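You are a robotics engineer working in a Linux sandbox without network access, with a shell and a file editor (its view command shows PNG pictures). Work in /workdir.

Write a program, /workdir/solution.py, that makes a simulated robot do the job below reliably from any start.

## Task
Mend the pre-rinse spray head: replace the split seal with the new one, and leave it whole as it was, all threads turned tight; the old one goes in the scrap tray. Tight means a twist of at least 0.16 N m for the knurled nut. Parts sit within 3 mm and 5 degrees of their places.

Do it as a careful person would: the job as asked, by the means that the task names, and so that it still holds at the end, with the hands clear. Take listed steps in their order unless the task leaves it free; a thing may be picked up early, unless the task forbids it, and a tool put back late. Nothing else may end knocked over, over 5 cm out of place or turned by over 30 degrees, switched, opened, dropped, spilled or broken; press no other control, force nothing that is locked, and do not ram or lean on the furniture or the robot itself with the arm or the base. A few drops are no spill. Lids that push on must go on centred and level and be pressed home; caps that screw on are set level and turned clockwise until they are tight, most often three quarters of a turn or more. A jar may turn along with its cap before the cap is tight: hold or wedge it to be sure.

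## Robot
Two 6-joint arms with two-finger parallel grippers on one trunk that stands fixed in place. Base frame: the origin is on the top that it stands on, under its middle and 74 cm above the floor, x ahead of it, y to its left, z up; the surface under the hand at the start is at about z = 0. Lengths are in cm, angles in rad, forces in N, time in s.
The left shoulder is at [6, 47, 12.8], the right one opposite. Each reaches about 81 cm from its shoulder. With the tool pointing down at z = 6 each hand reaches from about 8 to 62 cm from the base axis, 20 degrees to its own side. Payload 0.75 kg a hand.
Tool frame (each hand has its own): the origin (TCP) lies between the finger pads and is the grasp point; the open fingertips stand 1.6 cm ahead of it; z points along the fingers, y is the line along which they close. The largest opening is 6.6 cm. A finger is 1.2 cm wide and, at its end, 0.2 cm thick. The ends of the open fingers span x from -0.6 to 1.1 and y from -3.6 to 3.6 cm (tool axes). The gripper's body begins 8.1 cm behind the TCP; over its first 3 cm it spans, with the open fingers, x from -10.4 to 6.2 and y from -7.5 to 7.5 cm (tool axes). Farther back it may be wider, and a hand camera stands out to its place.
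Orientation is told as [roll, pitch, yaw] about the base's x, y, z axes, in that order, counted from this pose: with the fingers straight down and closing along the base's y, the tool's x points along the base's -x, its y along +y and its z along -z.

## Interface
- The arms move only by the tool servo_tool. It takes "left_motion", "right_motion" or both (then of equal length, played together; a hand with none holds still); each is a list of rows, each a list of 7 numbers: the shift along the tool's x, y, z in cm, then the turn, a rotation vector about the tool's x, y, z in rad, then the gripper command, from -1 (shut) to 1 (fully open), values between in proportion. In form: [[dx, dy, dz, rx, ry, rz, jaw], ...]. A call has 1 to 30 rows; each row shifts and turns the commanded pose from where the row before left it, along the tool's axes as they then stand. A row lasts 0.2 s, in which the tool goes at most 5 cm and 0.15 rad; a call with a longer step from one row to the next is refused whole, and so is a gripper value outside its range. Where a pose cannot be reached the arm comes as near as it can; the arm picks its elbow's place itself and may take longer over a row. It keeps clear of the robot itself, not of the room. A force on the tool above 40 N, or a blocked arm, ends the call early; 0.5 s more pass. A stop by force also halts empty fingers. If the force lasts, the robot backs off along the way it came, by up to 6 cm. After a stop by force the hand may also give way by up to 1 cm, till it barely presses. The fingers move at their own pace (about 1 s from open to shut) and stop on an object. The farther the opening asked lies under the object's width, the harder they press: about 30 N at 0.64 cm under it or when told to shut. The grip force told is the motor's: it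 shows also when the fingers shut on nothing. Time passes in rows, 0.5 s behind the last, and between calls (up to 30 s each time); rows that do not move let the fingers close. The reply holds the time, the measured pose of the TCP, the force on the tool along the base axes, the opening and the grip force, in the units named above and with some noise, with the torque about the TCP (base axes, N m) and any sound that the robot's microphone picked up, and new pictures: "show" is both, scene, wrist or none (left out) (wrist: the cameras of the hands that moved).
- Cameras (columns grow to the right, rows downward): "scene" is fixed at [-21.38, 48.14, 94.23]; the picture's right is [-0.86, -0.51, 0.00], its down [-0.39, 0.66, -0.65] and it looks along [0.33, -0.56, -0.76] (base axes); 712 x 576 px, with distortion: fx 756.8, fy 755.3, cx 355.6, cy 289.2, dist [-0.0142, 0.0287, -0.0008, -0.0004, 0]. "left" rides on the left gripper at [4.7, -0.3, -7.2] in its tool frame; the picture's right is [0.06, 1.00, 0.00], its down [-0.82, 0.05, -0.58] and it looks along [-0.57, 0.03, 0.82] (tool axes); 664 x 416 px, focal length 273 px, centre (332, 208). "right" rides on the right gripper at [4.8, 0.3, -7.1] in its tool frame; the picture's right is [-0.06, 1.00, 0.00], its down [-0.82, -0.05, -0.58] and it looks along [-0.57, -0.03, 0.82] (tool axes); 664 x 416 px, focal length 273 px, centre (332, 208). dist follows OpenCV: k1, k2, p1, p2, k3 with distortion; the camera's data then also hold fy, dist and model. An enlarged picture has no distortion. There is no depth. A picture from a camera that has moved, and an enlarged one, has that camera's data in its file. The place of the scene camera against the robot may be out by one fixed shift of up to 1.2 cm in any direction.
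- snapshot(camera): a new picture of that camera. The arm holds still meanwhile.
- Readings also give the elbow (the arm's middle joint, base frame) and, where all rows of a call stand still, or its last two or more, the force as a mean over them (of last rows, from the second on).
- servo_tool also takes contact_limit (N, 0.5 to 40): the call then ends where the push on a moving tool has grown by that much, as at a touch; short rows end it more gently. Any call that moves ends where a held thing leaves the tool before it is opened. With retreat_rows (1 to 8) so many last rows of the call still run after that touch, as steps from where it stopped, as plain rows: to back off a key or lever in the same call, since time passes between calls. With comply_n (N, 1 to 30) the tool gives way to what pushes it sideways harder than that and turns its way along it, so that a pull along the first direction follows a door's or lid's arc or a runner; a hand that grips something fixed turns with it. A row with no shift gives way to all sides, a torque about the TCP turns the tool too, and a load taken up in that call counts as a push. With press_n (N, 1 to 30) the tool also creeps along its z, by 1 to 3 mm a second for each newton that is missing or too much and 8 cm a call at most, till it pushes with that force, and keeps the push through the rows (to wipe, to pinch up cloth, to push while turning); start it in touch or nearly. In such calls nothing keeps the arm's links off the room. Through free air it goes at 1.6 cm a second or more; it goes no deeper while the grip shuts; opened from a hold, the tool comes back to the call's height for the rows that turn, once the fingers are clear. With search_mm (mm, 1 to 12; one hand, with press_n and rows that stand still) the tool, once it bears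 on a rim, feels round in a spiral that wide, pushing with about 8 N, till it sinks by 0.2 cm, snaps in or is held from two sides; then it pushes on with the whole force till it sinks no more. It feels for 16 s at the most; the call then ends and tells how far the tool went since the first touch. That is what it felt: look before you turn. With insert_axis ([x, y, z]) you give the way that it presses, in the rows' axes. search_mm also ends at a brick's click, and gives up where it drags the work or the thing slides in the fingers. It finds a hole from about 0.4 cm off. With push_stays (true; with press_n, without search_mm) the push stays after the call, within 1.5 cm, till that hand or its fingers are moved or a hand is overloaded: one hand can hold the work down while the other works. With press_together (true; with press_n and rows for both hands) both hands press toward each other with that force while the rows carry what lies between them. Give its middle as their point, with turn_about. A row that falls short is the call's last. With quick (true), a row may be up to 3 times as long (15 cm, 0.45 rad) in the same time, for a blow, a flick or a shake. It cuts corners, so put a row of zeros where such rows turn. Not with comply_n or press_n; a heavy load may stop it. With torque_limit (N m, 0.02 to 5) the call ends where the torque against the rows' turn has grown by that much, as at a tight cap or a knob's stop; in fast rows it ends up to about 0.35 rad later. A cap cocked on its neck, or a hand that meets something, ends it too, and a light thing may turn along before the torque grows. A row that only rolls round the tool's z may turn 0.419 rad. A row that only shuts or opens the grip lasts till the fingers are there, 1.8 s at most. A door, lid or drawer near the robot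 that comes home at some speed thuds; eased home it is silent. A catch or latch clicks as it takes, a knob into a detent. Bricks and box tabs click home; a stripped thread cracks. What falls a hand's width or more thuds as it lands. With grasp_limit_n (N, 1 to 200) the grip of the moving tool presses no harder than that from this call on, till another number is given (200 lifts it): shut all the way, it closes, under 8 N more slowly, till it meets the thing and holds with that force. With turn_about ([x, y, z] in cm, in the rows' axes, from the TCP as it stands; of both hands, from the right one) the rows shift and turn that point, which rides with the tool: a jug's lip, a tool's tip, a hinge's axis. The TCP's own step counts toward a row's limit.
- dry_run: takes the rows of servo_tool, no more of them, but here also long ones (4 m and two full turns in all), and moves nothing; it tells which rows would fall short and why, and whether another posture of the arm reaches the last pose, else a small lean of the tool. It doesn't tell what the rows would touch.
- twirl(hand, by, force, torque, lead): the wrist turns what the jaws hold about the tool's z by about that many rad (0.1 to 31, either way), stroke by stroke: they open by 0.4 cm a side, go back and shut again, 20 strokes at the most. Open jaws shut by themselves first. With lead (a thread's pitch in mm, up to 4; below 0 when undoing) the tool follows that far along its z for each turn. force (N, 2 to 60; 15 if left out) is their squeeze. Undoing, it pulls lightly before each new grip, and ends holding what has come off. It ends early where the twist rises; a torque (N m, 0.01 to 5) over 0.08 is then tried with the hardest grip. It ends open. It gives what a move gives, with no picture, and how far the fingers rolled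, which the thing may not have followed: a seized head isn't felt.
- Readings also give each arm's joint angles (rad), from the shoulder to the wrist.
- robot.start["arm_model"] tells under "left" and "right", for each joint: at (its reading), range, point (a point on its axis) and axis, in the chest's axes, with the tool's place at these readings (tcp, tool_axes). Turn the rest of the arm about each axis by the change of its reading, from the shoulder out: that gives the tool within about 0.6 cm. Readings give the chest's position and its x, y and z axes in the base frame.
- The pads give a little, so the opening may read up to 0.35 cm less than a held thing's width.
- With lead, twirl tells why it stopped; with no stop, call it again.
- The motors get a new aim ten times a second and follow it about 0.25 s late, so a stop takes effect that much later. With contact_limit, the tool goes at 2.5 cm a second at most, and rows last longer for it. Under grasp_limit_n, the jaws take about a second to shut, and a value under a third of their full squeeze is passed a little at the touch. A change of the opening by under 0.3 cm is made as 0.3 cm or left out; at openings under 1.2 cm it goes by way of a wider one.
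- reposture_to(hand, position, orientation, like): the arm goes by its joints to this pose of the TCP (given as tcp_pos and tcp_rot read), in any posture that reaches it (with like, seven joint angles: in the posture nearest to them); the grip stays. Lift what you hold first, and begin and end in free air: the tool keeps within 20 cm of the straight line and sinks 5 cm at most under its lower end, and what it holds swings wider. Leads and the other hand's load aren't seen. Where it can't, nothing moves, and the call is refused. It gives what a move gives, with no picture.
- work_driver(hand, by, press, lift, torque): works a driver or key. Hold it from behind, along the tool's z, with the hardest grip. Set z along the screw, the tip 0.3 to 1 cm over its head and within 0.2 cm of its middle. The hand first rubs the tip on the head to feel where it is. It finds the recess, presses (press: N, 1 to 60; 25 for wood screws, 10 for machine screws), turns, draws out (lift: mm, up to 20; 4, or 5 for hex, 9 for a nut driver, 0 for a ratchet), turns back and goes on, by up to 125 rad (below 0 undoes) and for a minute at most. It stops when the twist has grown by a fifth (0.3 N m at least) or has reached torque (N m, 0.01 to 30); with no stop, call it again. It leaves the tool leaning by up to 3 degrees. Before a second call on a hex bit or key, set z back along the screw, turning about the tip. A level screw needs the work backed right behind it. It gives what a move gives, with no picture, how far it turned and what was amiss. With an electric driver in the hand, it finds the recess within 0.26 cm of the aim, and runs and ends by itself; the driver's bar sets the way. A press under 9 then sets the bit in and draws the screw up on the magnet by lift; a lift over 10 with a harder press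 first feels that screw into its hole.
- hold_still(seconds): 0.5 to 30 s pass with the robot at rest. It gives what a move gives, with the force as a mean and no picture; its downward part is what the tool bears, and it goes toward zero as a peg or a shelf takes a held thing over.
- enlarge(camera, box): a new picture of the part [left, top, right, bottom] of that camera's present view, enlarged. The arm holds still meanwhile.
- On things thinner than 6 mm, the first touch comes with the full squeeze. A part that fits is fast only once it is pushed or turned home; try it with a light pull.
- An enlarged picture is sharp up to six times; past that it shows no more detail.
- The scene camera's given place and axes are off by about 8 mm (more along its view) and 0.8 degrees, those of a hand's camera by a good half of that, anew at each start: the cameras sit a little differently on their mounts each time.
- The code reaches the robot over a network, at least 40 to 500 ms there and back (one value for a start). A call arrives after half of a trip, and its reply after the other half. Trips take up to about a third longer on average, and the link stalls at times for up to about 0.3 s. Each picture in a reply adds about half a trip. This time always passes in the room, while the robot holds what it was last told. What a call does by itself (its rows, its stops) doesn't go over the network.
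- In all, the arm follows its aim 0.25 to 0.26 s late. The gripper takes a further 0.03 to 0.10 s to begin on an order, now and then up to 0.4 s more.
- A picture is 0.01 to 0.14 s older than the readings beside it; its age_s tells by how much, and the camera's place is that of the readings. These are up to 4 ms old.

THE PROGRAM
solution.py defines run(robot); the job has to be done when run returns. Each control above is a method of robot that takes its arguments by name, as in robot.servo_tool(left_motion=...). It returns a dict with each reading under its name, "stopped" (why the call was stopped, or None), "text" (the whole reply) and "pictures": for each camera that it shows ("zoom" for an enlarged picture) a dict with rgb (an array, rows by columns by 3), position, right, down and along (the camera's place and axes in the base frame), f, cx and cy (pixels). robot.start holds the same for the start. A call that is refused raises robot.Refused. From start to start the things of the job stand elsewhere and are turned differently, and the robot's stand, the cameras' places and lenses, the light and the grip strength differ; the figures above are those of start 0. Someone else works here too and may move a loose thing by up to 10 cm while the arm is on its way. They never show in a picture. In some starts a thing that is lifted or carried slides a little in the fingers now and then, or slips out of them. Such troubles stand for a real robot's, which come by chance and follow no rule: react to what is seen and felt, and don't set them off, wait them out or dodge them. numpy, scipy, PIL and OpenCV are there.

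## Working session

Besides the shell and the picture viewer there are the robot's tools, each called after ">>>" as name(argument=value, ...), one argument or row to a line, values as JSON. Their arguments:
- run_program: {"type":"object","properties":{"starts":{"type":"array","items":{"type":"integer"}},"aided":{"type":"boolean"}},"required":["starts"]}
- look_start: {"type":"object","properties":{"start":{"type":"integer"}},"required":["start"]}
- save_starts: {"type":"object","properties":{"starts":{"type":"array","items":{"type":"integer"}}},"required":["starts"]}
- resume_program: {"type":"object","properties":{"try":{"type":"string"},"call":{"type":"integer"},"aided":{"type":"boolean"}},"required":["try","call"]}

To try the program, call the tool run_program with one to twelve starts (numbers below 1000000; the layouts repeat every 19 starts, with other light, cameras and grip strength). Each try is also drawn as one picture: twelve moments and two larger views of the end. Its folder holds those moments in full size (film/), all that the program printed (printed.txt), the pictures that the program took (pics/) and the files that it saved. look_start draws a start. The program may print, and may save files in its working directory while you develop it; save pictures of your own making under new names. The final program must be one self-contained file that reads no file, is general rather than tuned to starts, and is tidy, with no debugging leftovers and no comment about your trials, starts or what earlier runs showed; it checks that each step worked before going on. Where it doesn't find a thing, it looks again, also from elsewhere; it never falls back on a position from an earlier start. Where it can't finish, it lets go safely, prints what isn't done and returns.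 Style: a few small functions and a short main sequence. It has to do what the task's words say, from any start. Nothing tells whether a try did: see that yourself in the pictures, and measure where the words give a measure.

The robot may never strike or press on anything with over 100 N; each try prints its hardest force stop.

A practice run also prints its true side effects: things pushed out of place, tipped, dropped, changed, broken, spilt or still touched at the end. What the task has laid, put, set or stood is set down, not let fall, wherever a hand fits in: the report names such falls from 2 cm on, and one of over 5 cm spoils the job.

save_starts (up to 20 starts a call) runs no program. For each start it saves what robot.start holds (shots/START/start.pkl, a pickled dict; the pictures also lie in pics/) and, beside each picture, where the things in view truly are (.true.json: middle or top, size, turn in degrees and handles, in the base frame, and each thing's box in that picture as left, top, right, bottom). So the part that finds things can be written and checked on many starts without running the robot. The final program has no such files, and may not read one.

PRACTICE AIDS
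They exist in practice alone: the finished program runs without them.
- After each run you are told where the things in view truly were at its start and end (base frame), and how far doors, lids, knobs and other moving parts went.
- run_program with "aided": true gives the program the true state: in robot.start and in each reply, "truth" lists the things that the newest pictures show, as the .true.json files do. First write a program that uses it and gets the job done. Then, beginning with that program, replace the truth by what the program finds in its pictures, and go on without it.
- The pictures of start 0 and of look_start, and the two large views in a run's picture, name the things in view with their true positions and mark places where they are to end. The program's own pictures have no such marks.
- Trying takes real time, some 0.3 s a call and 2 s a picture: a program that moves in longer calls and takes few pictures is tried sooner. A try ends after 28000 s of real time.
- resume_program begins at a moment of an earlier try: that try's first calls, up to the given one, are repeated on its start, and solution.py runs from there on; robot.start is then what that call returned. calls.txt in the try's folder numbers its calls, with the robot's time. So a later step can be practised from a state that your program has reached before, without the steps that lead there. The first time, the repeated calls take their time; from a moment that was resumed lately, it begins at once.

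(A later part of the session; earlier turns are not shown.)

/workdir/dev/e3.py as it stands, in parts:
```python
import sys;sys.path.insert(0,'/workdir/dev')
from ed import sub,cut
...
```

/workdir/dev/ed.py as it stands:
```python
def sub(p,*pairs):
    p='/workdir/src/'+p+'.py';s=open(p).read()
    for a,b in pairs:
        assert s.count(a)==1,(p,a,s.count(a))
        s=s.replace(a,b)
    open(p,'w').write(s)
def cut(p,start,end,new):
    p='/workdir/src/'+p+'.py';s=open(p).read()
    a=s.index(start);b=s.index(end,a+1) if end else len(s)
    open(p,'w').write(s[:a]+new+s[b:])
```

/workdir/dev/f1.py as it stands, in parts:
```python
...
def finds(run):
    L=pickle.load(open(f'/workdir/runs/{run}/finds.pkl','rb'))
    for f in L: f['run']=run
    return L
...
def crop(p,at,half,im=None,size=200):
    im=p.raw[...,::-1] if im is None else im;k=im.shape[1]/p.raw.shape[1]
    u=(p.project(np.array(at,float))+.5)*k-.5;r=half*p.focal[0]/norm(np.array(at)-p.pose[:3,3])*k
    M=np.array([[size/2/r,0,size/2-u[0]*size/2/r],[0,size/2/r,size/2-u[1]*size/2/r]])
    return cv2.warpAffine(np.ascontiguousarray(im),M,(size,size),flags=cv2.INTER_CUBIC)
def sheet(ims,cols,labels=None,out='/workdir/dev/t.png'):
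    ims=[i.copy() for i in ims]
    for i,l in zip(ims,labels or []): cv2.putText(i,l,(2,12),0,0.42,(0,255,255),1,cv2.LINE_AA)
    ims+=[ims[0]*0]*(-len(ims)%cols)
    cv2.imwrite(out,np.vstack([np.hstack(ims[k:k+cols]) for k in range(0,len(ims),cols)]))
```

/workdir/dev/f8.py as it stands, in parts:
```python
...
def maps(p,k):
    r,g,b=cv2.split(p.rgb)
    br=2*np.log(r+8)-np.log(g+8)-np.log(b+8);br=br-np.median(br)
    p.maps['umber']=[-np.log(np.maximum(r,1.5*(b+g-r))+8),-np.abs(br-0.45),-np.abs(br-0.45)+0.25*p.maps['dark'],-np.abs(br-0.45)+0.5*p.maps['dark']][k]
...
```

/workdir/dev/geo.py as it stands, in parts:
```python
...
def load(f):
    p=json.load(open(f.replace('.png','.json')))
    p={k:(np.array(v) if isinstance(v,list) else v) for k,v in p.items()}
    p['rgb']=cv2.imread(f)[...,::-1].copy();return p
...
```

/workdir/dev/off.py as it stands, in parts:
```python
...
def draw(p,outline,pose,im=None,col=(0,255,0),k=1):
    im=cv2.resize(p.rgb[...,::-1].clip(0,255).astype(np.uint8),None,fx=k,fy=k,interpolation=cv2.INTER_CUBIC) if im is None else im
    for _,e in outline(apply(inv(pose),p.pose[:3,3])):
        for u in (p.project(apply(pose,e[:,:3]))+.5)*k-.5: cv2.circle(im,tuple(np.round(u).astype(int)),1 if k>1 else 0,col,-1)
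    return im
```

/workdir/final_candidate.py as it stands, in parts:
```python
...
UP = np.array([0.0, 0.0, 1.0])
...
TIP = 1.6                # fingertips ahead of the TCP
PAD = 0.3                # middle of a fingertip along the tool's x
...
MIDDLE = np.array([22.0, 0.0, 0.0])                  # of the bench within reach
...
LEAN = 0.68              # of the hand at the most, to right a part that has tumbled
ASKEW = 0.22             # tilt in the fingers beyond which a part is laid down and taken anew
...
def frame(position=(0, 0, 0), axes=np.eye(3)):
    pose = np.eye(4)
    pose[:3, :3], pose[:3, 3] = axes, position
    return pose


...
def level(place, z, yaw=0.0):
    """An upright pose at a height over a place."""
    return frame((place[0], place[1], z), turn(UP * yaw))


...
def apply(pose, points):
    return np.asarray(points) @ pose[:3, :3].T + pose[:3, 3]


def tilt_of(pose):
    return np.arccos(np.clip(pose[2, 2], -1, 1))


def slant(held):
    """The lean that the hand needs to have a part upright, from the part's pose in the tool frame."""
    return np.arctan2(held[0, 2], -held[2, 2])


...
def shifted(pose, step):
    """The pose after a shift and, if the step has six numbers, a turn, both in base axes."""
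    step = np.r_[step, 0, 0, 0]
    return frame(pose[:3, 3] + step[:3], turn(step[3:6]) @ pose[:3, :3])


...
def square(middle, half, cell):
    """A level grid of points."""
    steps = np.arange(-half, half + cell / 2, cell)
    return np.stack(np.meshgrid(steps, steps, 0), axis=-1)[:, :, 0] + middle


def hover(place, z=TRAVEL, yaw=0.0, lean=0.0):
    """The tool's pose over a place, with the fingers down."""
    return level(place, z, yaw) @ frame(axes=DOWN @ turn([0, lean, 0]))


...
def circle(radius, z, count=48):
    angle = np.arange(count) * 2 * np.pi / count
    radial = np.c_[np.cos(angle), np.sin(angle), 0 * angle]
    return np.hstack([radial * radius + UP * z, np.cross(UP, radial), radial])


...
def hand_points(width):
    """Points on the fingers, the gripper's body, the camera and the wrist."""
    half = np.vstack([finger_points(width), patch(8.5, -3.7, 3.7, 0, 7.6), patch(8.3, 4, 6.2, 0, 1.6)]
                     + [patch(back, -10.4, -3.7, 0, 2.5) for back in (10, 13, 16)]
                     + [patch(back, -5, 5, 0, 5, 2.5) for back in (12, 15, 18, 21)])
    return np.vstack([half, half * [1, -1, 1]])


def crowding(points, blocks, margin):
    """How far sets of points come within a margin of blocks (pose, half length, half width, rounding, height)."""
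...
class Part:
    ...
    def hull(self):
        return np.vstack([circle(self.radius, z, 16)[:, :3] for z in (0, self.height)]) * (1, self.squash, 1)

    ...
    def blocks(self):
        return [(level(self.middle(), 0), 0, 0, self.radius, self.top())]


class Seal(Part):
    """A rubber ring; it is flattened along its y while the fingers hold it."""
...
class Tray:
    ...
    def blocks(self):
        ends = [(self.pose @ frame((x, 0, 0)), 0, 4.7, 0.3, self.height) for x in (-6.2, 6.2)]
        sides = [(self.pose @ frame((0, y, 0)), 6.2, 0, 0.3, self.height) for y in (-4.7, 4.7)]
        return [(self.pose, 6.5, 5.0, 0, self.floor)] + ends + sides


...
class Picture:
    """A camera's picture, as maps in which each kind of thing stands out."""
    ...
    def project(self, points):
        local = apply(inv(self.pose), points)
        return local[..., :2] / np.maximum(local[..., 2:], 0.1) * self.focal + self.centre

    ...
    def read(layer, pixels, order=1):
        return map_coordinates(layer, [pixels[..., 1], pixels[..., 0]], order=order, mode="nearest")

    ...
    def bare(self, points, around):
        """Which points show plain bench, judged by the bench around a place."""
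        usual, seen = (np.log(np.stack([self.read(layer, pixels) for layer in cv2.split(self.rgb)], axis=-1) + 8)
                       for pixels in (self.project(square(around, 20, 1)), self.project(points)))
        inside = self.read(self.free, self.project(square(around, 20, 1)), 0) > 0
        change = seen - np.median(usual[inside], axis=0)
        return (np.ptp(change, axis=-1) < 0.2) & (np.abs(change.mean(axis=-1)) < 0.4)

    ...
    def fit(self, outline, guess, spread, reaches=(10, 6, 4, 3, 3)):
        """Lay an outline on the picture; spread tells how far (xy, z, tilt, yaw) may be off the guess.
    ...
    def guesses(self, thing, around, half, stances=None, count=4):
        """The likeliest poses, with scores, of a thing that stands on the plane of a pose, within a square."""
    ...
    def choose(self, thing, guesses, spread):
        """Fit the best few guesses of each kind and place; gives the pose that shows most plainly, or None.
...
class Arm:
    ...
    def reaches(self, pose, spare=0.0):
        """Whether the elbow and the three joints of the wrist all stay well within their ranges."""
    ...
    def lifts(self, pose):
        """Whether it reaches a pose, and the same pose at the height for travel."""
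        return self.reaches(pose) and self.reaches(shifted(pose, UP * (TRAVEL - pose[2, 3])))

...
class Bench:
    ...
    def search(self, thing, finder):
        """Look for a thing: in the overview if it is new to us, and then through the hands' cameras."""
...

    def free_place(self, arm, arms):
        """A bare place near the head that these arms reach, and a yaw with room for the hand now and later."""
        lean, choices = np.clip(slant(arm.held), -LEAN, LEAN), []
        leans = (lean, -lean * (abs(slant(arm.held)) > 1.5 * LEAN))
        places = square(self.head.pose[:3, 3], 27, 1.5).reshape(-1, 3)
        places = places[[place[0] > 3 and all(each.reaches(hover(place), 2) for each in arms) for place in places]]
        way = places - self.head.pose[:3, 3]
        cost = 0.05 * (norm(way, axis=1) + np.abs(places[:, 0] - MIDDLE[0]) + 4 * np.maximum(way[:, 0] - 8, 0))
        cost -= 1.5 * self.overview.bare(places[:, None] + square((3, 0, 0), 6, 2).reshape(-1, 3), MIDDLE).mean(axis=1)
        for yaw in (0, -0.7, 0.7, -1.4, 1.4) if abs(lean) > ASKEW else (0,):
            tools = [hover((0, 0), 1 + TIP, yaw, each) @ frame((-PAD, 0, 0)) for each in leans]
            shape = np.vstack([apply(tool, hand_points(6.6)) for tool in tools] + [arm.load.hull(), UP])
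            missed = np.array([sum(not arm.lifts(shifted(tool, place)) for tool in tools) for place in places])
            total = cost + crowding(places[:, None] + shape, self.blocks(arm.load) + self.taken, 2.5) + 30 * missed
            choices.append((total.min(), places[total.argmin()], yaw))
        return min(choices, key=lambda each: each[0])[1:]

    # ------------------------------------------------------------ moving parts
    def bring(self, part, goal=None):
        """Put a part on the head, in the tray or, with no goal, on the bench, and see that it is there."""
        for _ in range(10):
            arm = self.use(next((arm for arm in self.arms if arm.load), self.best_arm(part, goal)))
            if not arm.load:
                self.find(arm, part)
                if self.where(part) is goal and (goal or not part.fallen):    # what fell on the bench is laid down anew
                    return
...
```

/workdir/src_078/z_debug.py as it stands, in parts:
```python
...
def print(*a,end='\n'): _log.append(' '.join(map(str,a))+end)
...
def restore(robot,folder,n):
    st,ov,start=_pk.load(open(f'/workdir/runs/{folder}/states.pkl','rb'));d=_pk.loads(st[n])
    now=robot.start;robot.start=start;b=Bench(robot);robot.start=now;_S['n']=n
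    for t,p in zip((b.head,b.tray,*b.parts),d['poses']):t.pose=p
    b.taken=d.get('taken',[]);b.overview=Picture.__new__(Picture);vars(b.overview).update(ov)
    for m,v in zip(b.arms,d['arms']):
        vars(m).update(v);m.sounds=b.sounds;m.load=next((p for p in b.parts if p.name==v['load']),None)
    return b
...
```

```bash
cd /workdir && python3 - <<'E'
import glob,re,os
for r in sorted(glob.glob('runs/0[5-8]*')):
    n=os.path.basename(r)
    if n[:3] not in('052','053','063','064','065','079','080','082') or not os.path.exists(r+'/log.txt'): continue
    L=open(r+'/log.txt').read().split('\n');out=[]
    for i,l in enumerate(L):
        m=re.search('since the (.*) slipped',l)
        if m:
            step=next(x.split()[0] for x in L[i::-1] if re.match(r'  (pick|lay_down|put_in_tray|fit_on) ',x))
            H=[x for x in L[max(i-7,0):i] if ' rows ' in x]
            ws=[re.search(r' w ([\d.]+)',x)[1] for x in H[-3:]];z=re.search(r'-> \[.*?, .*?, (.*?)\]',H[-1])[1] if H else '?'
            out.append(f"{m[1].split()[0][:5]}{m[1].split()[1][:4]}@{step} z{z} w{'/'.join(ws)}")
    if out: print(n[4:],'; '.join(out))
E
```

```text
start112 splitseal@put_in_tray z17.37 w1.73/1.69/0.0; sprayface@pick z13.56 w4.59/4.59/0.0
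start117 splitseal@pick z12.96 w3.48/1.8/0.0; splitseal@put_in_tray z17.45 w1.7/1.7/0.0
start123 splitseal@pick z12.2 w3.47/1.92/0.0
start129 knurlnut@pick z13.77 w2.41/2.41/0.0
start135 knurlnut@pick z4.42 w4.11/2.33/0.0
start143 bumpering@lay_down z16.15 w5.72/5.84/0.0
start145 knurlnut@pick z15.62 w2.39/2.39/0.0
start148 knurlnut@pick z13.51 w2.41/2.41/0.0
start156 knurlnut@lay_down z16.54 w2.4/2.45/0.0; knurlnut@pick z10.16 w2.33/2.33/0.0
start160 knurlnut@lay_down z16.41 w2.38/2.1/0.0
start169 sprayface@pick z16.04 w4.58/4.58/0.0
start170 bumpering@lay_down z16.68 w5.74/5.74/0.0; splitseal@pick z12.88 w3.48/1.87/0.0; sprayface@pick z10.72 w4.61/4.61/0.0; knurlnut@pick z12.68 w2.35/2.35/0.0
start178 knurlnut@pick z5.02 w2.39/2.47/0.0
start183 sprayface@pick z11.23 w4.6/4.71/0.73
start189 splitseal@pick z12.64 w3.48/2.52/0.0
start190 sprayface@pick z15.77 w4.56/4.56/0.0
```

```bash
cd /workdir && python3 - <<'E'
import glob,re,os
from collections import defaultdict
D=defaultdict(list)
for r in sorted(glob.glob('runs/0[5-8]*')):
    n=os.path.basename(r)
    if n[:3] not in('063','064','065','079','080') or not os.path.exists(r+'/log.txt'): continue
    t=open(r+'/log.txt').read();s=int(n.split('start')[1])
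    m=re.search(r'survey \[.*?\] \[(.*?)\] \S+ tray \[(.*?)\] seal \[(.*?)\]',t)
    hand=[p for p in('split seal','new seal','spray face','bumper ring','knurled nut') if len(set(re.findall(r'  pick (left|right) '+p,t)))>1]
    places=re.findall(r'place \[(.*?) +0\. *\]',t)
    D[s%19].append((m.groups(),hand,places,t.count("isn't free")))
import numpy as np
for k in sorted(D):
    g=D[k][0][0];h,tr,se=(np.array(x.split(),float) for x in g)
    d=lambda p:[round(float(np.hypot(p[0]-6,p[1]-y))) for y in(47,-47)]
    print(k,'head',h.round(),d(h),'tray',tr.round(),d(tr),'seal',d(se),[','.join(x[:3] for x in e[1]) for e in D[k]],[e[3] for e in D[k]],[' '.join(p.split()) for p in D[k][0][2]])
E
```

```text
0 head [16. -7.] [55, 41] tray [14.  8.] [40, 55] seal [61, 33] ['spl', 'spl', 'spl'] [0, 0, 0] ['22.2 -20.8', '14.7 -20.8', '22.2 -29.8', '25.2 0.2']
1 head [13.  8.] [40, 55] tray [ 4. 26.] [21, 73] seal [61, 34] ['new,bum', 'new', 'new'] [0, 0, 0] ['20.3 21.4', '20.3 -2.6', '20.3 30.4', '12.8 -4.1', '20.3 -2.6']
2 head [13. -7.] [54, 41] tray [16. 10.] [38, 58] seal [71, 25] ['spl', 'spl', ''] [0, 0, 0] ['20.1 -18.7', '20.1 -29.2', '9.6 -20.2', '23.1 0.8']
3 head [17. -1.] [49, 47] tray [13. 14.] [34, 61] seal [55, 47] ['', '', ''] [0, 0, 0] ['21.7 -14.5', '15.7 -16.', '23.2 -23.5', '26.2 -11.5']
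4 head [22.  7.] [43, 56] tray [27. 21.] [33, 71] seal [66, 40] ['new', '', 'new'] [0, 20, 0] ['12.8 -3.4', '11.3 19.1', '17.3 28.1', '12.8 2.6', '14.3 26.6']
5 head [15. -9.] [56, 39] tray [17.  8.] [41, 56] seal [78, 19] ['spl', '', 'spl'] [0, 0, 0] ['22.3 -20.6', '22.3 -29.6', '14.8 -22.1', '25.3 0.4']
6 head [14.  2.] [45, 50] tray [ 7. 23.] [24, 70] seal [59, 36] ['', '', ''] [0, 0, 0] ['21.2 15.8', '21.2 24.8', '25.7 11.3']
7 head [22.  2.] [48, 52] tray [14. 23.] [26, 70] seal [69, 26] ['', '', ''] [0, 0, 0] ['23.7 15.4', '29.7 13.9', '23.7 24.4']
8 head [28. -8.] [59, 44] tray [36. 22.] [39, 75] seal [69, 38] ['spl', 'spl', 'spl'] [0, 0, 0] ['23.1 -23.2', '18.6 2.3', '18.6 -18.7', '11.1 -3.7', '11.1 -3.7']
9 head [28. -4.] [56, 48] tray [18. 10.] [39, 58] seal [68, 40] ['spl', 'spl', ''] [0, 0, 0] ['21.5 -19.5', '17. -13.5', '26. -24.', '11. -4.5']
10 head [ 21. -13.] [62, 38] tray [15.  6.] [42, 54] seal [63, 33] ['', '', 'spl', 'spl'] [0, 0, 0, 0] ['21.3 -26.1', '28.8 -26.1', '15.3 -26.1', '24.3 0.9']
11 head [13. -4.] [51, 44] tray [ 8. 25.] [22, 72] seal [70, 32] ['', '', '', ''] [0, 0, 0, 0] ['19.1 -17.3', '13.1 -18.8', '20.6 -29.3']
12 head [ 28. -11.] [62, 42] tray [24. 17.] [35, 67] seal [58, 41] ['spl', 'spl', 'spl,bum', 'spl'] [0, 1, 0, 0] ['23. -24.5', '20. 1.', '29. -24.5', '12.5 -0.5']
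13 head [34. -8.] [62, 48] tray [25.  5.] [46, 55] seal [59, 37] ['spl', '', ''] [0, 0, 0] ['22. -15.8', '26.5 -21.8', '19. -23.3', '11.5 -3.8']
14 head [20.  1.] [48, 50] tray [17. 29.] [21, 77] seal [57, 37] ['', '', ''] [0, 0, 0] ['22. 14.6', '28. 13.1', '16. 14.6']
15 head [17. -7.] [55, 42] tray [24. 10.] [41, 60] seal [65, 29] ['spl', 'spl', 'spl'] [0, 0, 0] ['21.6 -20.2', '21.6 -29.2', '26.1 -15.7', '9.6 3.8', '23.1 -17.2']
16 head [24.  1.] [49, 52] tray [12. 15.] [33, 62] seal [49, 62] ['', '', ''] [0, 0, 0] ['22.4 14.8', '22.4 23.8', '28.4 14.8']
17 head [13.  8.] [40, 55] tray [12. 26.] [22, 73] seal [60, 34] ['new', '', ''] [0, 0, 0] ['21.6 -1.5', '21.6 18.', '23.1 28.5', '11.1 -4.5']
18 head [ 24. -12.] [62, 39] tray [22. 12.] [39, 61] seal [68, 29] ['spl', 'spl', 'spl'] [0, 0, 0] ['22.4 -25.9', '22.4 -34.9', '28.4 -25.9', '14.9 -3.4']
```

```bash
cd /workdir && cat > dev/p1.py <<'E'
import sys,glob,os,pickle,re
exec(''.join(open(f'/workdir/src/{f}.py').read() for f in('a_geometry','b_pictures','c_arm','d_bench','z_debug')))
print=_b.print
class R: Refused=Exception;start=None
def clearance(points,blocks):
    best=99
    for pose,hx,hy,r,h in blocks:
        l=apply(inv(pose),points);past=np.abs(l[:,:2])-(hx,hy)
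        aside=norm(np.maximum(past,0),axis=-1)+np.minimum(past.max(axis=-1),0)-r
        best=min(best,np.maximum(aside,l[:,2]-h).min())
    return best
def one(run):
    t=open(f'/workdir/runs/{run}/log.txt').read();seq=re.findall(r'  lay_down (left|right) (.*?) \[(\d+) ',t);done={};out=[]
    for side,name,n in seq:
        if name in done: continue
        b=restore(R(),run,int(n));arm=b.arms[side=='right']
        if arm.load is None or abs(slant(arm.held))>ASKEW: continue
        for p in b.parts:
            if p.name in done and p.pose[2,3]<5 and 'seal' not in p.name: p.pose=level(done[p.name],0)
        b.taken=[];over='seal' in name
        place,yaw=b.free_place(arm,b.arms if over else [arm]);done[name]=place
        c=clearance(apply(hover(place,1+TIP,yaw)@frame((-PAD,0,0)),hand_points(arm.load.opening)),b.blocks(arm.load))
        out.append((name[:3],place[:2].round(),yaw,round(float(c),1),round(float(clearance(place+arm.load.hull(),b.blocks(arm.load))),1)))
    return run,out
if __name__=='__main__':
    from multiprocessing import Pool
    runs=[os.path.basename(r) for pat in sys.argv[1:] for r in sorted(glob.glob(f'/workdir/runs/{pat}*')) if os.path.exists(r+'/states.pkl')]
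    runs.sort(key=lambda r:int(r.split('start')[1])%19)
    with Pool(2) as P:
        res=P.map(one,runs)
    pickle.dump(res,open('/tmp/p1.pkl','wb'))
    for run,out in res:
        if min([9]+[o[3] for o in out])<float(os.environ.get('C',1.3)) or min([9]+[o[4] for o in out])<1: print(int(run.split('start')[1])%19,run[9:],' '.join(f"{o[0]}({o[1][0]:.0f},{o[1][1]:.0f}){o[2] or ''} c{o[3]}/{o[4]}" for o in out))
    c=np.array([o[3:] for _,out in res for o in out]);print(len(c),np.percentile(c,[0,5,25,50],axis=0).T)
E
time python3 dev/p1.py 063 064 065 079 080 082
```

```text
   place [ 21.3 -21.1   0. ] 0
   place [ 21.3 -30.1   0. ] 0
   place [ 10.8 -21.1   0. ] 0
   place [24.3  1.4  0. ] 0
   place [ 20.1 -19.6   0. ] 0
   place [ 20.1 -28.6   0. ] 0
   place [  8.1 -19.6   0. ] 0
   place [ 21.7 -14.5   0. ] 0
   place [ 14.2 -14.5   0. ] 0
   place [ 21.7 -23.5   0. ] 0
   place [ 22.4 -15.9   0. ] 0
   place [ 14.9 -15.9   0. ] 0
   place [ 22.4 -24.9   0. ] 0
   place [ 21.6 -15.8   0. ] 0
   place [ 14.1 -15.8   0. ] 0
   place [ 21.6 -24.8   0. ] 0
   place [12.8 -3.4  0. ] 0
   place [11.3 19.1  0. ] 0
   place [17.3 28.1  0. ] 0
   place [11.3  4.1  0. ] 0
   place [12.1 -4.4  0. ] 0
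   place [12.7 -4.1  0. ] 0
   place [11.2 19.9  0. ] 0
   place [17.2 27.4  0. ] 0
   place [12.7  3.4  0. ] 0
   place [ 22.3 -20.6   0. ] 0
   place [ 22.3 -29.6   0. ] 0
   place [ 14.8 -22.1   0. ] 0
   place [25.3  0.4  0. ] 0
   place [ 22.3 -16.6   0. ] 0
   place [  4.3 -15.1   0. ] 0
   place [ 16.3 -19.6   0. ] 0
   place [ 21.4 -20.5   0. ] 0
   place [ 13.9 -20.5   0. ] 0
   place [ 21.4 -29.5   0. ] 0
   place [25.9  0.5  0. ] 0
   place [ 19.4 -20.5   0. ] 0
   place [ 19.4 -29.5   0. ] 0
   place [22.4  0.5  0. ] 0
   place [22.4  0.5  0. ] 0
   place [21.2 15.8  0. ] 0
   place [21.2 24.8  0. ] 0
   place [25.7 12.8  0. ] 0
   place [21.1 16.5  0. ] 0
   place [21.1 25.5  0. ] 0
   place [25.6 12.   0. ] 0
   place [21.2 15.4  0. ] 0
   place [21.2 24.4  0. ] 0
   place [25.7 10.9  0. ] 0
   place [23.7 15.4  0. ] 0
   place [29.7 13.9  0. ] 0
   place [23.7 24.4  0. ] 0
   place [ 21.3 -26.1   0. ] 0
   place [ 28.8 -26.1   0. ] 0
   place [28.8 -0.6  0. ] 0
   place [ 22.8 -26.9   0. ] 0
   place [ 16.8 -25.4   0. ] 0
   place [ 28.8 -26.9   0. ] 0
   place [ 21.4 -26.    0. ] 0
   place [ 28.9 -26.    0. ] 0
   place [ 15.4 -26.    0. ] 0
   place [25.9 -0.5  0. ] 0
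   place [ 22.8 -25.4   0. ] 0
   place [ 16.8 -23.9   0. ] 0
   place [ 28.8 -25.4   0. ] 0
   place [27.3  0.1  0. ] 0
   place [ 19.1 -17.3   0. ] 0
   place [ 11.6 -17.3   0. ] 0
   place [ 19.1 -26.3   0. ] 0
   place [ 18.  -19.3   0. ] 0
   place [ 12.  -17.8   0. ] 0
   place [ 19.5 -29.8   0. ] 0
   place [ 18.7 -15.9   0. ] 0
   place [ 11.2 -15.9   0. ] 0
   place [ 18.7 -24.9   0. ] 0
   place [ 18.2 -15.5   0. ] 0
   place [ 10.7 -15.5   0. ] 0
   place [ 19.7 -26.    0. ] 0
   place [21.9 15.   0. ] 0
   place [29.4 15.   0. ] 0
   place [15.9 13.5  0. ] 0
   place [21.4 15.1  0. ] 0
   place [27.4 16.6  0. ] 0
   place [15.4 15.1  0. ] 0
   place [ 21.6 -20.2   0. ] 0
   place [ 21.6 -29.2   0. ] 0
   place [ 26.1 -15.7   0. ] 0
   place [9.6 3.8 0. ] 0
   place [ 21.2 -20.4   0. ] 0
   place [ 21.2 -29.4   0. ] 0
   place [ 25.7 -15.9   0. ] 0
   place [9.2 3.6 0. ] 0
   place [ 21.3 -21.8   0. ] 0
   place [ 27.3 -20.3   0. ] 0
   place [ 21.3 -30.8   0. ] 0
   place [12.3  3.7  0. ] 0
   place [22.4 14.8  0. ] 0
   place [22.4 23.8  0. ] 0
   place [28.4 14.8  0. ] 0
   place [21.4 16.2  0. ] 0
   place [27.4 17.7  0. ] 0
   place [21.4 26.7  0. ] 0
   place [22.5 15.4  0. ] 0
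   place [22.5 24.4  0. ] 0
   place [28.5 15.4  0. ] 0
   place [ 22.2 -20.8   0. ] 0
   place [ 14.7 -20.8   0. ] 0
   place [ 22.2 -29.8   0. ] 0
   place [25.2  0.2  0. ] 0
   place [ 21.6 -22.    0. ] 0
   place [ 14.1 -22.    0. ] 0
   place [ 21.6 -31.    0. ] 0
   place [26.1  0.5  0. ] 0
   place [ 22.2 -19.6   0. ] 0
   place [ 14.7 -19.6   0. ] 0
   place [ 22.2 -28.6   0. ] 0
   place [23.7  1.4  0. ] 0
   place [ 21.8 -22.5   0. ] 0
   place [ 14.3 -22.5   0. ] 0
   place [ 21.8 -31.5   0. ] 0
   place [20.3 21.4  0. ] 0
   place [20.3 -2.6  0. ] 0
   place [20.3 30.4  0. ] 0
   place [12.8 -4.1  0. ] 0
   place [20.3 19.2  0. ] 0
   place [21.8 -1.8  0. ] 0
   place [20.3 28.2  0. ] 0
   place [14.3 -3.3  0. ] 0
   place [20.6 20.2  0. ] 0
   place [20.6 29.2  0. ] 0
   place [14.6 23.2  0. ] 0
   place [20.6 -2.3  0. ] 0
   place [ 20.1 -18.7   0. ] 0
   place [ 20.1 -29.2   0. ] 0
   place [  9.6 -20.2   0. ] 0
   place [23.1  0.8  0. ] 0
   place [ 21.7 -14.1   0. ] 0
   place [ 29.2 -14.1   0. ] 0
   place [ 15.7 -14.1   0. ] 0
   place [24.5 16.7  0. ] 0
   place [24.5 25.7  0. ] 0
   place [29.  13.7  0. ] 0
   place [ 23.1 -23.2   0. ] 0
   place [18.6  2.3  0. ] 0
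   place [ 17.1 -21.7   0. ] 0
   place [11.1 -3.7  0. ] 0
   place [ 22. -23.   0.] 0
   place [19.   2.5  0. ] 0
   place [ 16.  -15.5   0. ] 0
   place [11.5 -3.5  0. ] 0
   place [ 21.2 -21.    0. ] 0
   place [18.2  1.5  0. ] 0
   place [ 15.2 -15.    0. ] 0
   place [10.7 -4.5  0. ] 0
   place [ 21.5 -19.5   0. ] 0
   place [ 15.5 -12.    0. ] 0
   place [ 26. -24.   0.] 0
   place [12.5 -1.5  0. ] 0
   place [ 22.4 -18.6   0. ] 0
   place [ 16.4 -12.6   0. ] 0
   place [ 22.4 -27.6   0. ] 0
   place [11.9 -2.1  0. ] 0
   place [ 21.6 -15.    0. ] 0
   place [15.6 -9.   0. ] 0
   place [ 21.6 -24.    0. ] 0
   place [ 23.  -24.5   0. ] 0
   place [20.  1.  0.] 0
   place [ 29.  -24.5   0. ] 0
   place [12.5 -0.5  0. ] 0
   place [ 22.  -26.6   0. ] 0
   place [22.   0.4  0. ] 0
   place [ 28.  -26.6   0. ] 0
   place [14.5 -1.1  0. ] 0
   place [ 21.5 -26.    0. ] 0
   place [21.5  1.   0. ] 0
   place [ 27.5 -26.    0. ] 0
   place [14. -2.  0.] 0
   place [ 21.9 -27.5   0. ] 0
   place [20.4 -0.5  0. ] 0
   place [ 15.9 -21.5   0. ] 0
   place [12.9 -2.   0. ] 0
   place [ 22.  -15.8   0. ] 0
   place [ 26.5 -21.8   0. ] 0
   place [ 19.  -24.8   0. ] 0
   place [11.5 -3.8  0. ] 0
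   place [ 21.3 -18.6   0. ] 0
   place [ 25.8 -24.6   0. ] 0
   place [ 33.3 -24.6   0. ] 0
   place [ 22.9 -22.1   0. ] 0
   place [ 16.9 -17.6   0. ] 0
   place [ 28.9 -22.1   0. ] 0
   place [22.  14.6  0. ] 0
   place [28.  13.1  0. ] 0
   place [16.  14.6  0. ] 0
   place [21.6 -1.5  0. ] 0
   place [21.6 18.   0. ] 0
   place [23.1 28.5  0. ] 0
   place [11.1 -4.5  0. ] 0
   place [19.7 -2.7  0. ] 0
   place [19.7 16.8  0. ] 0
   place [21.2 31.8  0. ] 0
   place [19.5 18.6  0. ] 0
   place [21.  -2.4  0. ] 0
   place [21.  26.1  0. ] 0
   place [ 22.4 -25.9   0. ] 0
   place [ 22.4 -34.9   0. ] 0
   place [ 28.4 -25.9   0. ] 0
   place [14.9 -3.4  0. ] 0
   place [ 22.1 -30.    0. ] 0
   place [ 29.6 -28.5   0. ] 0
   place [14.6 -6.   0. ] 0
   place [11.6  3.   0. ] 0
   place [ 22.4 -24.3   0. ] 0
   place [ 22.4 -33.3   0. ] 0
   place [ 28.4 -24.3   0. ] 0
   place [14.9  1.2  0. ] 0
   place [ 22.  -28.2   0. ] 0
   place [ 28.  -26.7   0. ] 0
   place [13.  -4.2  0. ] 0
   place [11.5  3.3  0. ] 0
0 171 knu(22,-20) c3.2/5.4 bum(15,-20) c2.2/3.4 spr(22,-29) c2.9/5.4 spl(24,1) c1.2/1.3
1 153 knu(20,19) c2.8/4.6 bum(22,-2) c2.0/2.1 spr(20,28) c2.9/5.4 new(14,-3) c0.1/1.7
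4 137 knu(13,-3) c2.9/4.4 bum(11,19) c4.2/5.0 spr(17,28) c2.6/3.9 new(11,4) c0.8/4.2
4 175 knu(13,-4) c2.9/4.4 bum(11,20) c4.3/6.0 spr(17,27) c2.3/3.9 new(13,3) c0.8/2.7
5 195 knu(19,-20) c2.8/4.6 bum(19,-29) c2.9/3.7 spr(22,1) c2.1/2.2 spl(22,1) c0.3/-0.5
15 129 knu(22,-20) c3.1/5.3 bum(22,-29) c2.9/4.9 spr(26,-16) c2.1/2.6 spl(10,4) c0.8/2.8
15 148 knu(21,-20) c3.1/5.3 bum(21,-29) c2.9/4.9 spr(26,-16) c2.1/2.6 spl(9,4) c0.4/2.8
220 [[ 0.1   1.5   2.2   2.6 ]
 [-0.5   2.1   2.7   3.45]]
real	4m22.220s
user	6m7.793s
sys	0m10.407s
```

```bash
cd /workdir && python3 - <<'E'
import sys;sys.path.insert(0,'/workdir/dev')
from ed import *
cut('d_bench','    def free_place(self, arm, arms):','    # ------------------------------------------------------------ moving parts','''    def open_places(self, part, arms):
        """The places that these arms reach and the part fits on, with costs that favour bare bench near the head."""
        places = square(self.head.pose[:3, 3], 27, 1.5).reshape(-1, 3)
        places = places[[place[0] > 3 and all(each.reaches(hover(place), 2) for each in arms) for place in places]]
        places = places[crowding(places[:, None], self.blocks(part), part.radius + 0.5) == 0]
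        way = places - self.head.pose[:3, 3]
        cost = 0.05 * (norm(way, axis=1) + np.abs(places[:, 0] - MIDDLE[0]) + 4 * np.maximum(way[:, 0] - 8, 0))
        cost -= 1.5 * self.overview.bare(places[:, None] + square((3, 0, 0), 6, 2).reshape(-1, 3), MIDDLE).mean(axis=1)
        return places, cost + 2 * (np.abs(places[:, 1]) < 8)    # the middle is kept free for handing over

    def free_place(self, arm, arms):
        """Where to lay the held part down, and at which yaw, with room for the hand now and later."""
        lean, choices = np.clip(slant(arm.held), -LEAN, LEAN), []
        leans = (lean, -lean * (abs(slant(arm.held)) > 1.5 * LEAN))
        places, cost = self.open_places(arm.load, arms)
        for yaw in (0, -0.7, 0.7, -1.4, 1.4) if abs(lean) > ASKEW or len(arms) > 1 else (0,):
            tools = [hover((0, 0), 1 + TIP, yaw, each) @ frame((-PAD, 0, 0)) for each in leans]
            shape = np.vstack([apply(tool, hand_points(6.6)) for tool in tools] + [arm.load.hull(), UP])
            missed = np.array([sum(not arm.lifts(shifted(tool, place)) for tool in tools) for place in places])
            total = cost + crowding(places[:, None] + shape, self.blocks(arm.load) + self.taken, 2.5) + 30 * missed
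            choices.append((total.min() + 0.2 * abs(yaw), places[total.argmin()], yaw))
        return min(choices, key=lambda each: each[0])[1:]

''')
E
sed -i 's/^print=_b.print/show=_b.print/; s/: print(int/: show(int/; s/;print(len(c)/;show(len(c)/' dev/p1.py; grep -n "def cut" -A6 dev/ed.py; time C=1.6 python3 dev/p1.py 063 064 065 079 080 082 | tail -20
```

```text
7:def cut(p,start,end,new):
8-    p='/workdir/src/'+p+'.py';s=open(p).read()
9-    a=s.index(start);b=s.index(end,a+1) if end else len(s)
10-    open(p,'w').write(s[:a]+new+s[b:])
0 152 knu(22,-22) c3.0/5.2 bum(14,-22) c2.2/3.4 spr(22,-31) c2.9/5.4 spl(26,1) c1.4/1.9
2 154 knu(21,-21) c2.6/3.3 bum(21,-30) c2.7/3.0 spr(11,-21) c2.2/2.1 spl(24,1) c1.4/1.9
5 176 knu(21,-20) c3.2/5.4 bum(14,-20) c2.1/3.3 spr(21,-29) c2.9/2.5 spl(26,1) c1.5/3.1
10 162 knu(21,-26) c3.0/5.2 bum(29,-26) c2.2/3.4 spr(15,-26) c2.9/2.4 spl(26,-0) c1.5/2.6
10 181 knu(23,-25) c3.0/5.2 bum(17,-24) c2.2/2.1 spr(29,-25) c2.3/2.4 spl(27,0) c1.5/2.5
220 [[1.4  1.99 2.2  2.65]
 [1.7  2.1  2.6  3.7 ]]
real	2m49.805s
user	3m36.560s
sys	0m6.249s
```

```bash
cd /workdir && python3 - <<'E'
from dev.f1 import *
D=[]
for r in sorted(glob.glob('/workdir/runs/0[678]*')):
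    run=os.path.basename(r)
    if not os.path.exists(r+'/finds.pkl') or run[:3] not in('063','064','065','068','071','079','080'): continue
    k=0
    for f in finds(run):
        if f['result'] is not None and f['raw'] is not None and f['name']=='split seal' and f['args'][2] and k<3:
            try:p=pic(f)
            except KeyError: continue
            k+=1;t=old
            u=p.project(apply(f['result'],circle(1.5,t.height,24)[:,:3]))
            r_,g,b=cv2.split(p.rgb);w=np.log((r_+8)**2/(g+8)/(b+8));v=-np.log(p.rgb.max(axis=2)+8)
            x=p.read(w,u)-np.median(w);y=p.read(v,u)-np.median(v)
            D.append((f['result'][2,3]>0.15,norm(p.pose[:3,3]-f['result'][:3,3])>15,*np.percentile(x,[20,50,80]),np.median(y),np.median([p.read(l,u) for l in (r_,g,b)],axis=1)[0]))
D=np.array(D,float)
for a in(0,1):
  for b in(0,1):
    s=D[(D[:,0]==a)&(D[:,1]==b)]
    if len(s): print('raised',a,'far',b,len(s));print(np.percentile(s[:,2:],[0,5,50,95,100],axis=0).T.round(2))
E
ls runs/081_start190/pics | grep -c png; grep -n "" runs/081_start190/calls.txt | sed -n '300p;400p;600p'
```

```text
raised 0 far 0 62
[[ 0.05  0.12  0.16  0.2   0.2 ]
 [ 0.07  0.13  0.2   0.24  0.27]
 [ 0.08  0.16  0.23  0.29  0.32]
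 [ 0.08  0.21  0.55  0.91  0.94]
 [33.1  34.65 52.05 79.67 86.62]]
raised 0 far 1 123
[[  0.06   0.08   0.13   0.17   0.19]
 [  0.07   0.09   0.15   0.18   0.21]
 [  0.09   0.11   0.16   0.2    0.26]
 [ -0.01   0.05   0.45   0.62   0.77]
 [ 51.23  60.45  73.46  95.91 105.42]]
258
300:300 380.0 s servo_tool
400:400 545.8 s servo_tool
600:600 860.8 s servo_tool
```

```bash
cd /workdir && cat > dev/f14.py <<'E'
from dev.f1 import *
from multiprocessing import Pool
from collections import Counter
edge=Seal("split seal","umber",1.8,1.21,0.9,7.0,7.8,0.4)
def remap(p,peak=float(os.environ.get('PEAK',0.3)),k=int(os.environ.get('K',3))):
    r,g,b=cv2.split(p.rgb);w=np.log((r+8)**2/(g+8)/(b+8))
    m=np.maximum(peak-np.abs(w-np.median(w)-peak),0)
    p.maps['umber']=cv2.morphologyEx(m,cv2.MORPH_OPEN,np.ones((k,k)))*float(os.environ.get('G',1.5))
def one(run):
    out=[];cv2.setNumThreads(1)
    for f in finds(run):
        around,half,rests=f['args']
        if f['name']=='split seal' and f['raw'] is not None:
            try:p=pic(f)
            except KeyError: continue
            t=edge;t.squash=f['squash'];sp=(f['spread'] or [(0.3,0.015)])[0]
            remap(p)
            G=p.guesses(t,around,half,t.rests if rests else None)
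            q=p.choose(t,G,lambda g:sp if sp[1]>.07 else (0.3,0.015) if g[2,2]>0.9 else (0.05,0.03))
            m=0 if q is None else p.fit(t.outline,q,(0.5,*sp,0.2),(2,))[1]
            tl=lambda q:None if q is None else int(round(np.degrees(tilt_of(q))/90)*90)
            d=None if q is None or f['result'] is None else round(float(norm((apply(q,UP*t.height/2)-apply(f['result'],UP*t.height/2))[:2])),2)
            out.append((run,f['n'],bool(rests),tl(f['result']),tl(q),d,round(float(m),2)))
    return out
if __name__=='__main__':
    runs=[os.path.basename(r) for pat in sys.argv[1:] for r in sorted(glob.glob(f'/workdir/runs/{pat}*')) if os.path.exists(r+'/finds.pkl')]
    with Pool(2) as P: R=sum(P.map(one,runs),[])
    for k,v in sorted(Counter((r[2],str(r[3]),str(r[4])) for r in R).items()): print('loose/old/new',k,v)
    for loose in(False,True): print(np.percentile([r[5:] for r in R if r[2]==loose and r[5] is not None],[0,5,50,95,100],axis=0).T)
    print([r[:2]+r[3:] for r in R if r[2] and (r[3]!=r[4] or (r[5] or 0)>0.3)][:30])
E
time python3 -m dev.f14 068 071 079 080 065
```

```text
loose/old/new (False, '0', '0') 180
loose/old/new (True, '0', '0') 201
loose/old/new (True, '0', 'None') 1
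loose/old/new (True, 'None', '90') 1
loose/old/new (True, 'None', 'None') 2
[[0.   0.02 0.13 0.19 0.22]
 [0.65 0.75 0.8  0.87 1.  ]]
[[0.   0.   0.02 0.07 0.36]
 [0.69 0.78 0.95 1.   1.  ]]
[('068_start1008', 356, None, 90, None, 0.67), ('068_start1008', 368, 0, 0, 0.36, 0.78), ('065_start154', 299, 0, None, None, 0.0)]
real	0m52.191s
user	1m17.932s
sys	0m1.353s
```

```bash
cd /workdir && cat > /tmp/v.py <<'E'
from dev.f14 import *
ims=[];lab=[]
def mp(p): return cv2.cvtColor((p.maps['umber']*550).clip(0,255).astype(np.uint8),8)
for run,n in [('068_start1008',356),('065_start154',299)]:
  for f in finds(run):
    if f['n']==n and f['name']=='split seal':
        around,half,rests=f['args'];p=pic(f);t=edge;remap(p)
        G=p.guesses(t,around,half,t.rests)
        q=p.choose(t,G,lambda g:(0.3,0.015) if g[2,2]>0.9 else (0.05,0.03));q=f['result'] if q is None else q
        print(q[:3,3],[(round(s,2),round(p.fit(t.outline,g,(0.5,.3,.015,.2),t.reaches)[1],2)) for s,g in G[:3]])
        c=apply(q,UP*t.height/2);R=t.radius*3
        ims+=[crop(p,c,R,draw(p,t.outline,q,k=3),size=240),crop(p,c,R,mp(p),size=240)];lab+=[f"{f['n']}",''];break
k=0
for j in sorted(glob.glob('/workdir/runs/081_start190/pics/*.json'),key=lambda j:int(os.path.basename(j).split('_')[0])):
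    n=int(os.path.basename(j).split('_')[0])
    if 'true' in j or n<330: continue
    d=json.load(open(j));d['rgb']=cv2.imread(j[:-4]+'png')[...,::-1];p=Picture(d);p.raw=d['rgb'];remap(p)
    c=np.array([10.7,1,1.7]);u=p.project(c)
    if 40<u[0]<620 and 30<u[1]<170 and k<6:
        k+=1;t=edge;G=p.guesses(t,frame(c*(1,1,0)),13,t.rests);q=p.choose(t,G,lambda g:(0.6,0.25))
        print(n,None if q is None else (apply(q,UP*.45),round(np.degrees(tilt_of(q)))))
        ims+=[crop(p,c,6,None if q is None else draw(p,t.outline,q,k=3),size=240),crop(p,c,6,mp(p),size=240)];lab+=[str(n),'']
sheet(ims,4,lab)
E
python3 - < /tmp/v.py
```

```text
Traceback (most recent call last):
  File "<stdin>", line 10, in <module>
TypeError: 'NoneType' object is not subscriptable
```

View /workdir/dev/t.png

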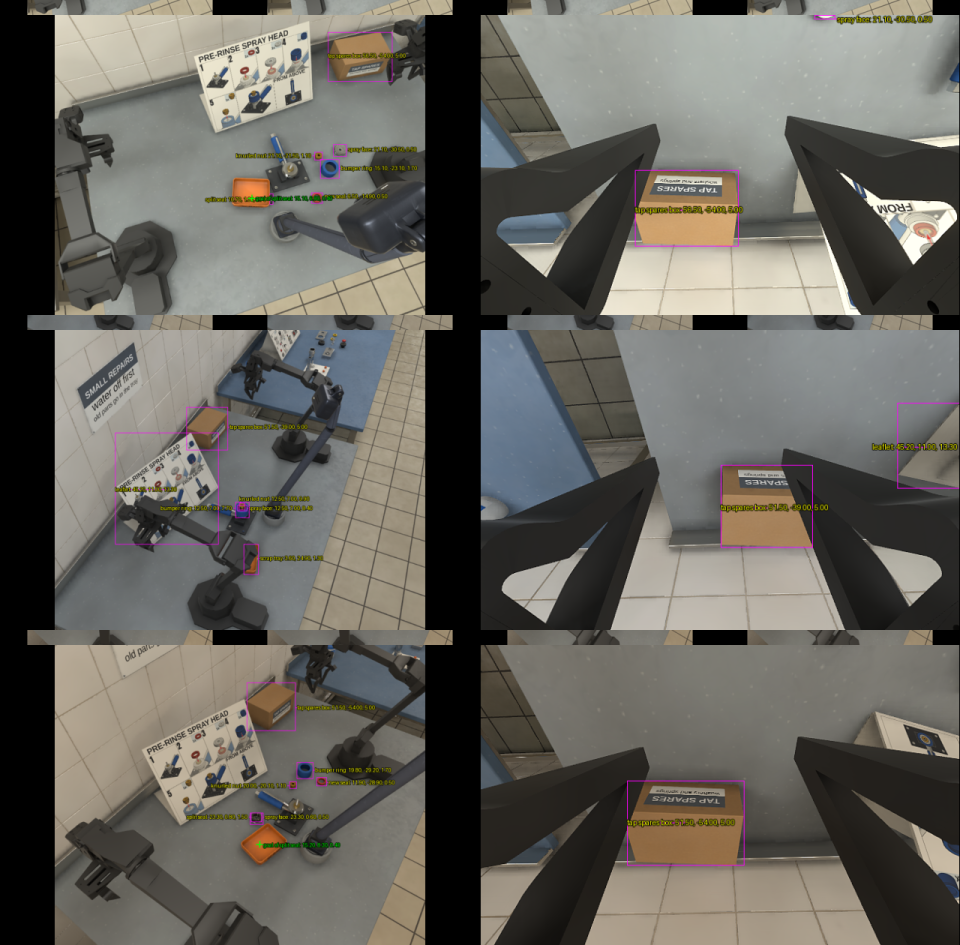

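```bash
cd /workdir && sed -i "s/lambda g:(0.3,0.015) if g\[2,2\]>0.9 else (0.05,0.03));q=f/lambda g:f['spread'][0] if f['spread'][0][1]>.07 else (0.3,0.015) if g[2,2]>0.9 else (0.05,0.03));q=f/" /tmp/v.py && python3 - < /tmp/v.py
```

```text
[15.93  5.41  2.28] [(np.float32(0.21), np.float64(0.29)), (np.float32(0.2), np.float64(0.25)), (np.float32(0.19), np.float64(0.34))]
[24.24  1.8  -0.25] [(np.float32(0.33), np.float64(0.47)), (np.float32(0.12), np.float64(0.08)), (np.float32(0.12), np.float64(0.1))]
372 None
380 (array([9.53, 1.53, 1.12]), 87)
385 (array([-1.97, -0.08,  1.66]), 111)
420 (array([9.61, 1.77, 1.23]), 87)
423 (array([9.24, 1.5 , 1.67]), 87)
428 (array([9.79, 0.78, 1.54]), 87)
```

View /workdir/dev/t.png

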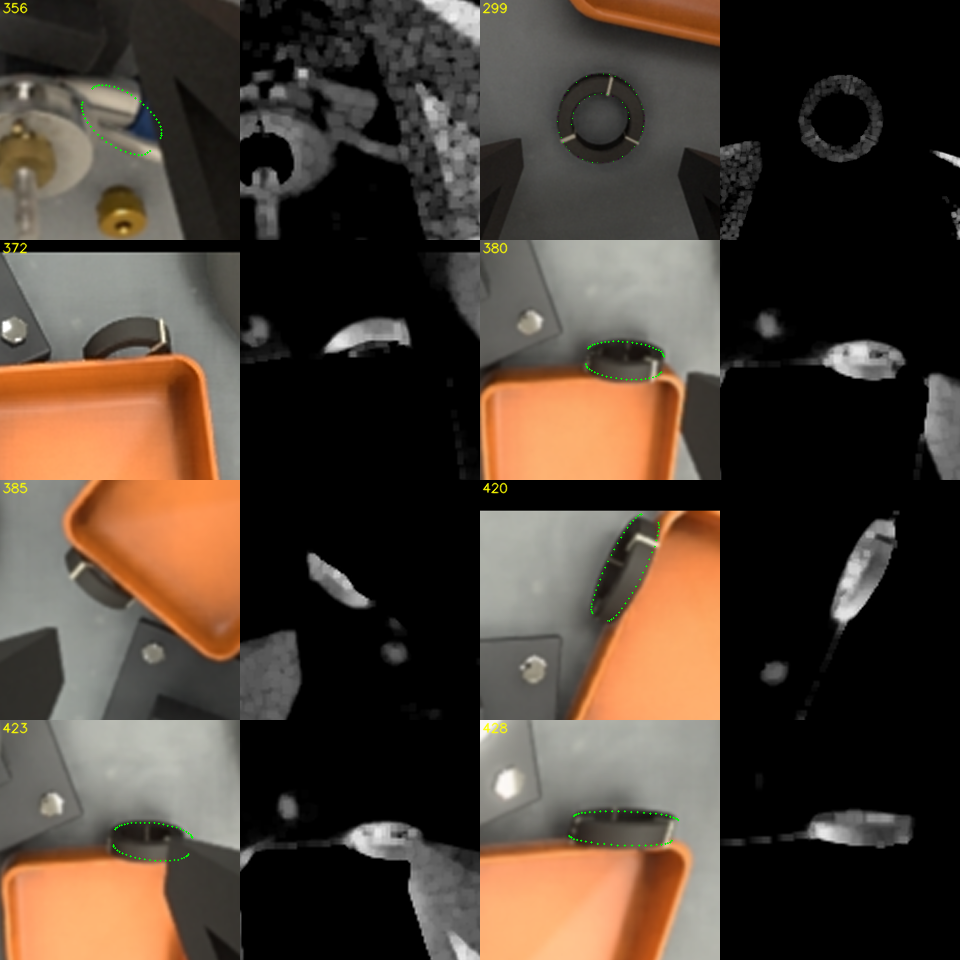

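```bash
cd /workdir && sed -i "s/m=np.maximum(peak-np.abs(w-np.median(w)-peak),0)/m=np.maximum(peak-np.abs(w-np.median(w)-peak),-float(os.environ.get('O',0)))/" dev/f14.py && for cfg in "G=2.2 O=0.04" "G=3 O=0"; do echo $cfg; env $cfg python3 -m dev.f14 068 071 079 080 065 064 063; done
```

```text
G=2.2 O=0.04
loose/old/new (False, '0', '0') 263
loose/old/new (True, '0', '0') 282
loose/old/new (True, '0', '90') 3
loose/old/new (True, 'None', '90') 1
loose/old/new (True, 'None', 'None') 3
[[0.   0.01 0.12 0.17 0.2 ]
 [0.68 0.76 0.81 0.92 1.  ]]
[[ 0.    0.    0.02  0.07 17.58]
 [ 0.52  0.81  0.95  1.    1.  ]]
[('068_start1008', 361, None, 90, None, 0.62), ('068_start1008', 365, 0, 90, 17.58, 0.52), ('080_start176', 346, 0, 90, 14.47, 0.88), ('065_start152', 350, 0, 90, 11.68, 0.79)]
G=3 O=0
loose/old/new (False, '0', '0') 263
loose/old/new (True, '0', '0') 283
loose/old/new (True, '0', '90') 2
loose/old/new (True, 'None', 'None') 4
[[0.   0.02 0.13 0.18 0.21]
 [0.74 0.76 0.81 0.88 1.  ]]
[[ 0.    0.    0.02  0.07 13.77]
 [ 0.7   0.78  0.95  1.    1.  ]]
[('068_start1008', 368, 0, 0, 0.34, 0.78), ('080_start176', 346, 0, 90, 13.77, 0.84), ('065_start152', 350, 0, 90, 11.7, 0.79)]
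```

```bash
cd /workdir && cat > /tmp/v.py <<'E'
from dev.f14 import *
ims=[];lab=[]
def mp(p): return cv2.cvtColor((p.maps['umber']*280).clip(0,255).astype(np.uint8),8)
for run,n in [('080_start176',346),('065_start152',350)]:
  for f in finds(run):
    if f['n']==n and f['name']=='split seal':
        around,half,rests=f['args'];p=pic(f);t=edge;remap(p)
        G=p.guesses(t,around,half,t.rests)
        q=p.choose(t,G,lambda g:f['spread'][0] if f['spread'][0][1]>.07 else (0.3,0.015) if g[2,2]>0.9 else (0.05,0.03))
        print(q[:3,3],f['result'][:3,3],[(round(float(s),2),g[:3,3].round()) for s,g in G[:16:2]])
        for q in (q,f['result']):
          c=apply(q,UP*t.height/2);R=t.radius*3
          ims+=[crop(p,c,R,draw(p,t.outline,q,k=3),size=240),crop(p,c,R,mp(p),size=240)];lab+=[f"{f['n']}",'']
        break
sheet(ims,4,lab)
E
G=3 python3 - < /tmp/v.py
```

```text
[7.35 0.26 2.29] [17.6   9.11 -0.21] [(0.55, array([17.,  9.,  0.])), (0.18, array([16.,  8.,  2.])), (0.18, array([16.,  8.,  2.])), (0.17, array([17., 10.,  2.])), (0.16, array([16.,  9.,  2.])), (0.15, array([19.,  9.,  2.])), (0.15, array([17.,  9.,  2.])), (0.15, array([18., 10.,  2.]))]
[5.07 1.25 2.36] [16.16  6.21 -0.29] [(0.5, array([16.,  6.,  1.])), (0.22, array([ 6., -1.,  2.])), (0.18, array([15.,  6.,  2.])), (0.17, array([20., 12.,  2.])), (0.16, array([14.,  6.,  2.])), (0.16, array([15.,  7.,  2.])), (0.16, array([15.,  5.,  2.])), (0.15, array([14.,  7.,  2.]))]
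```

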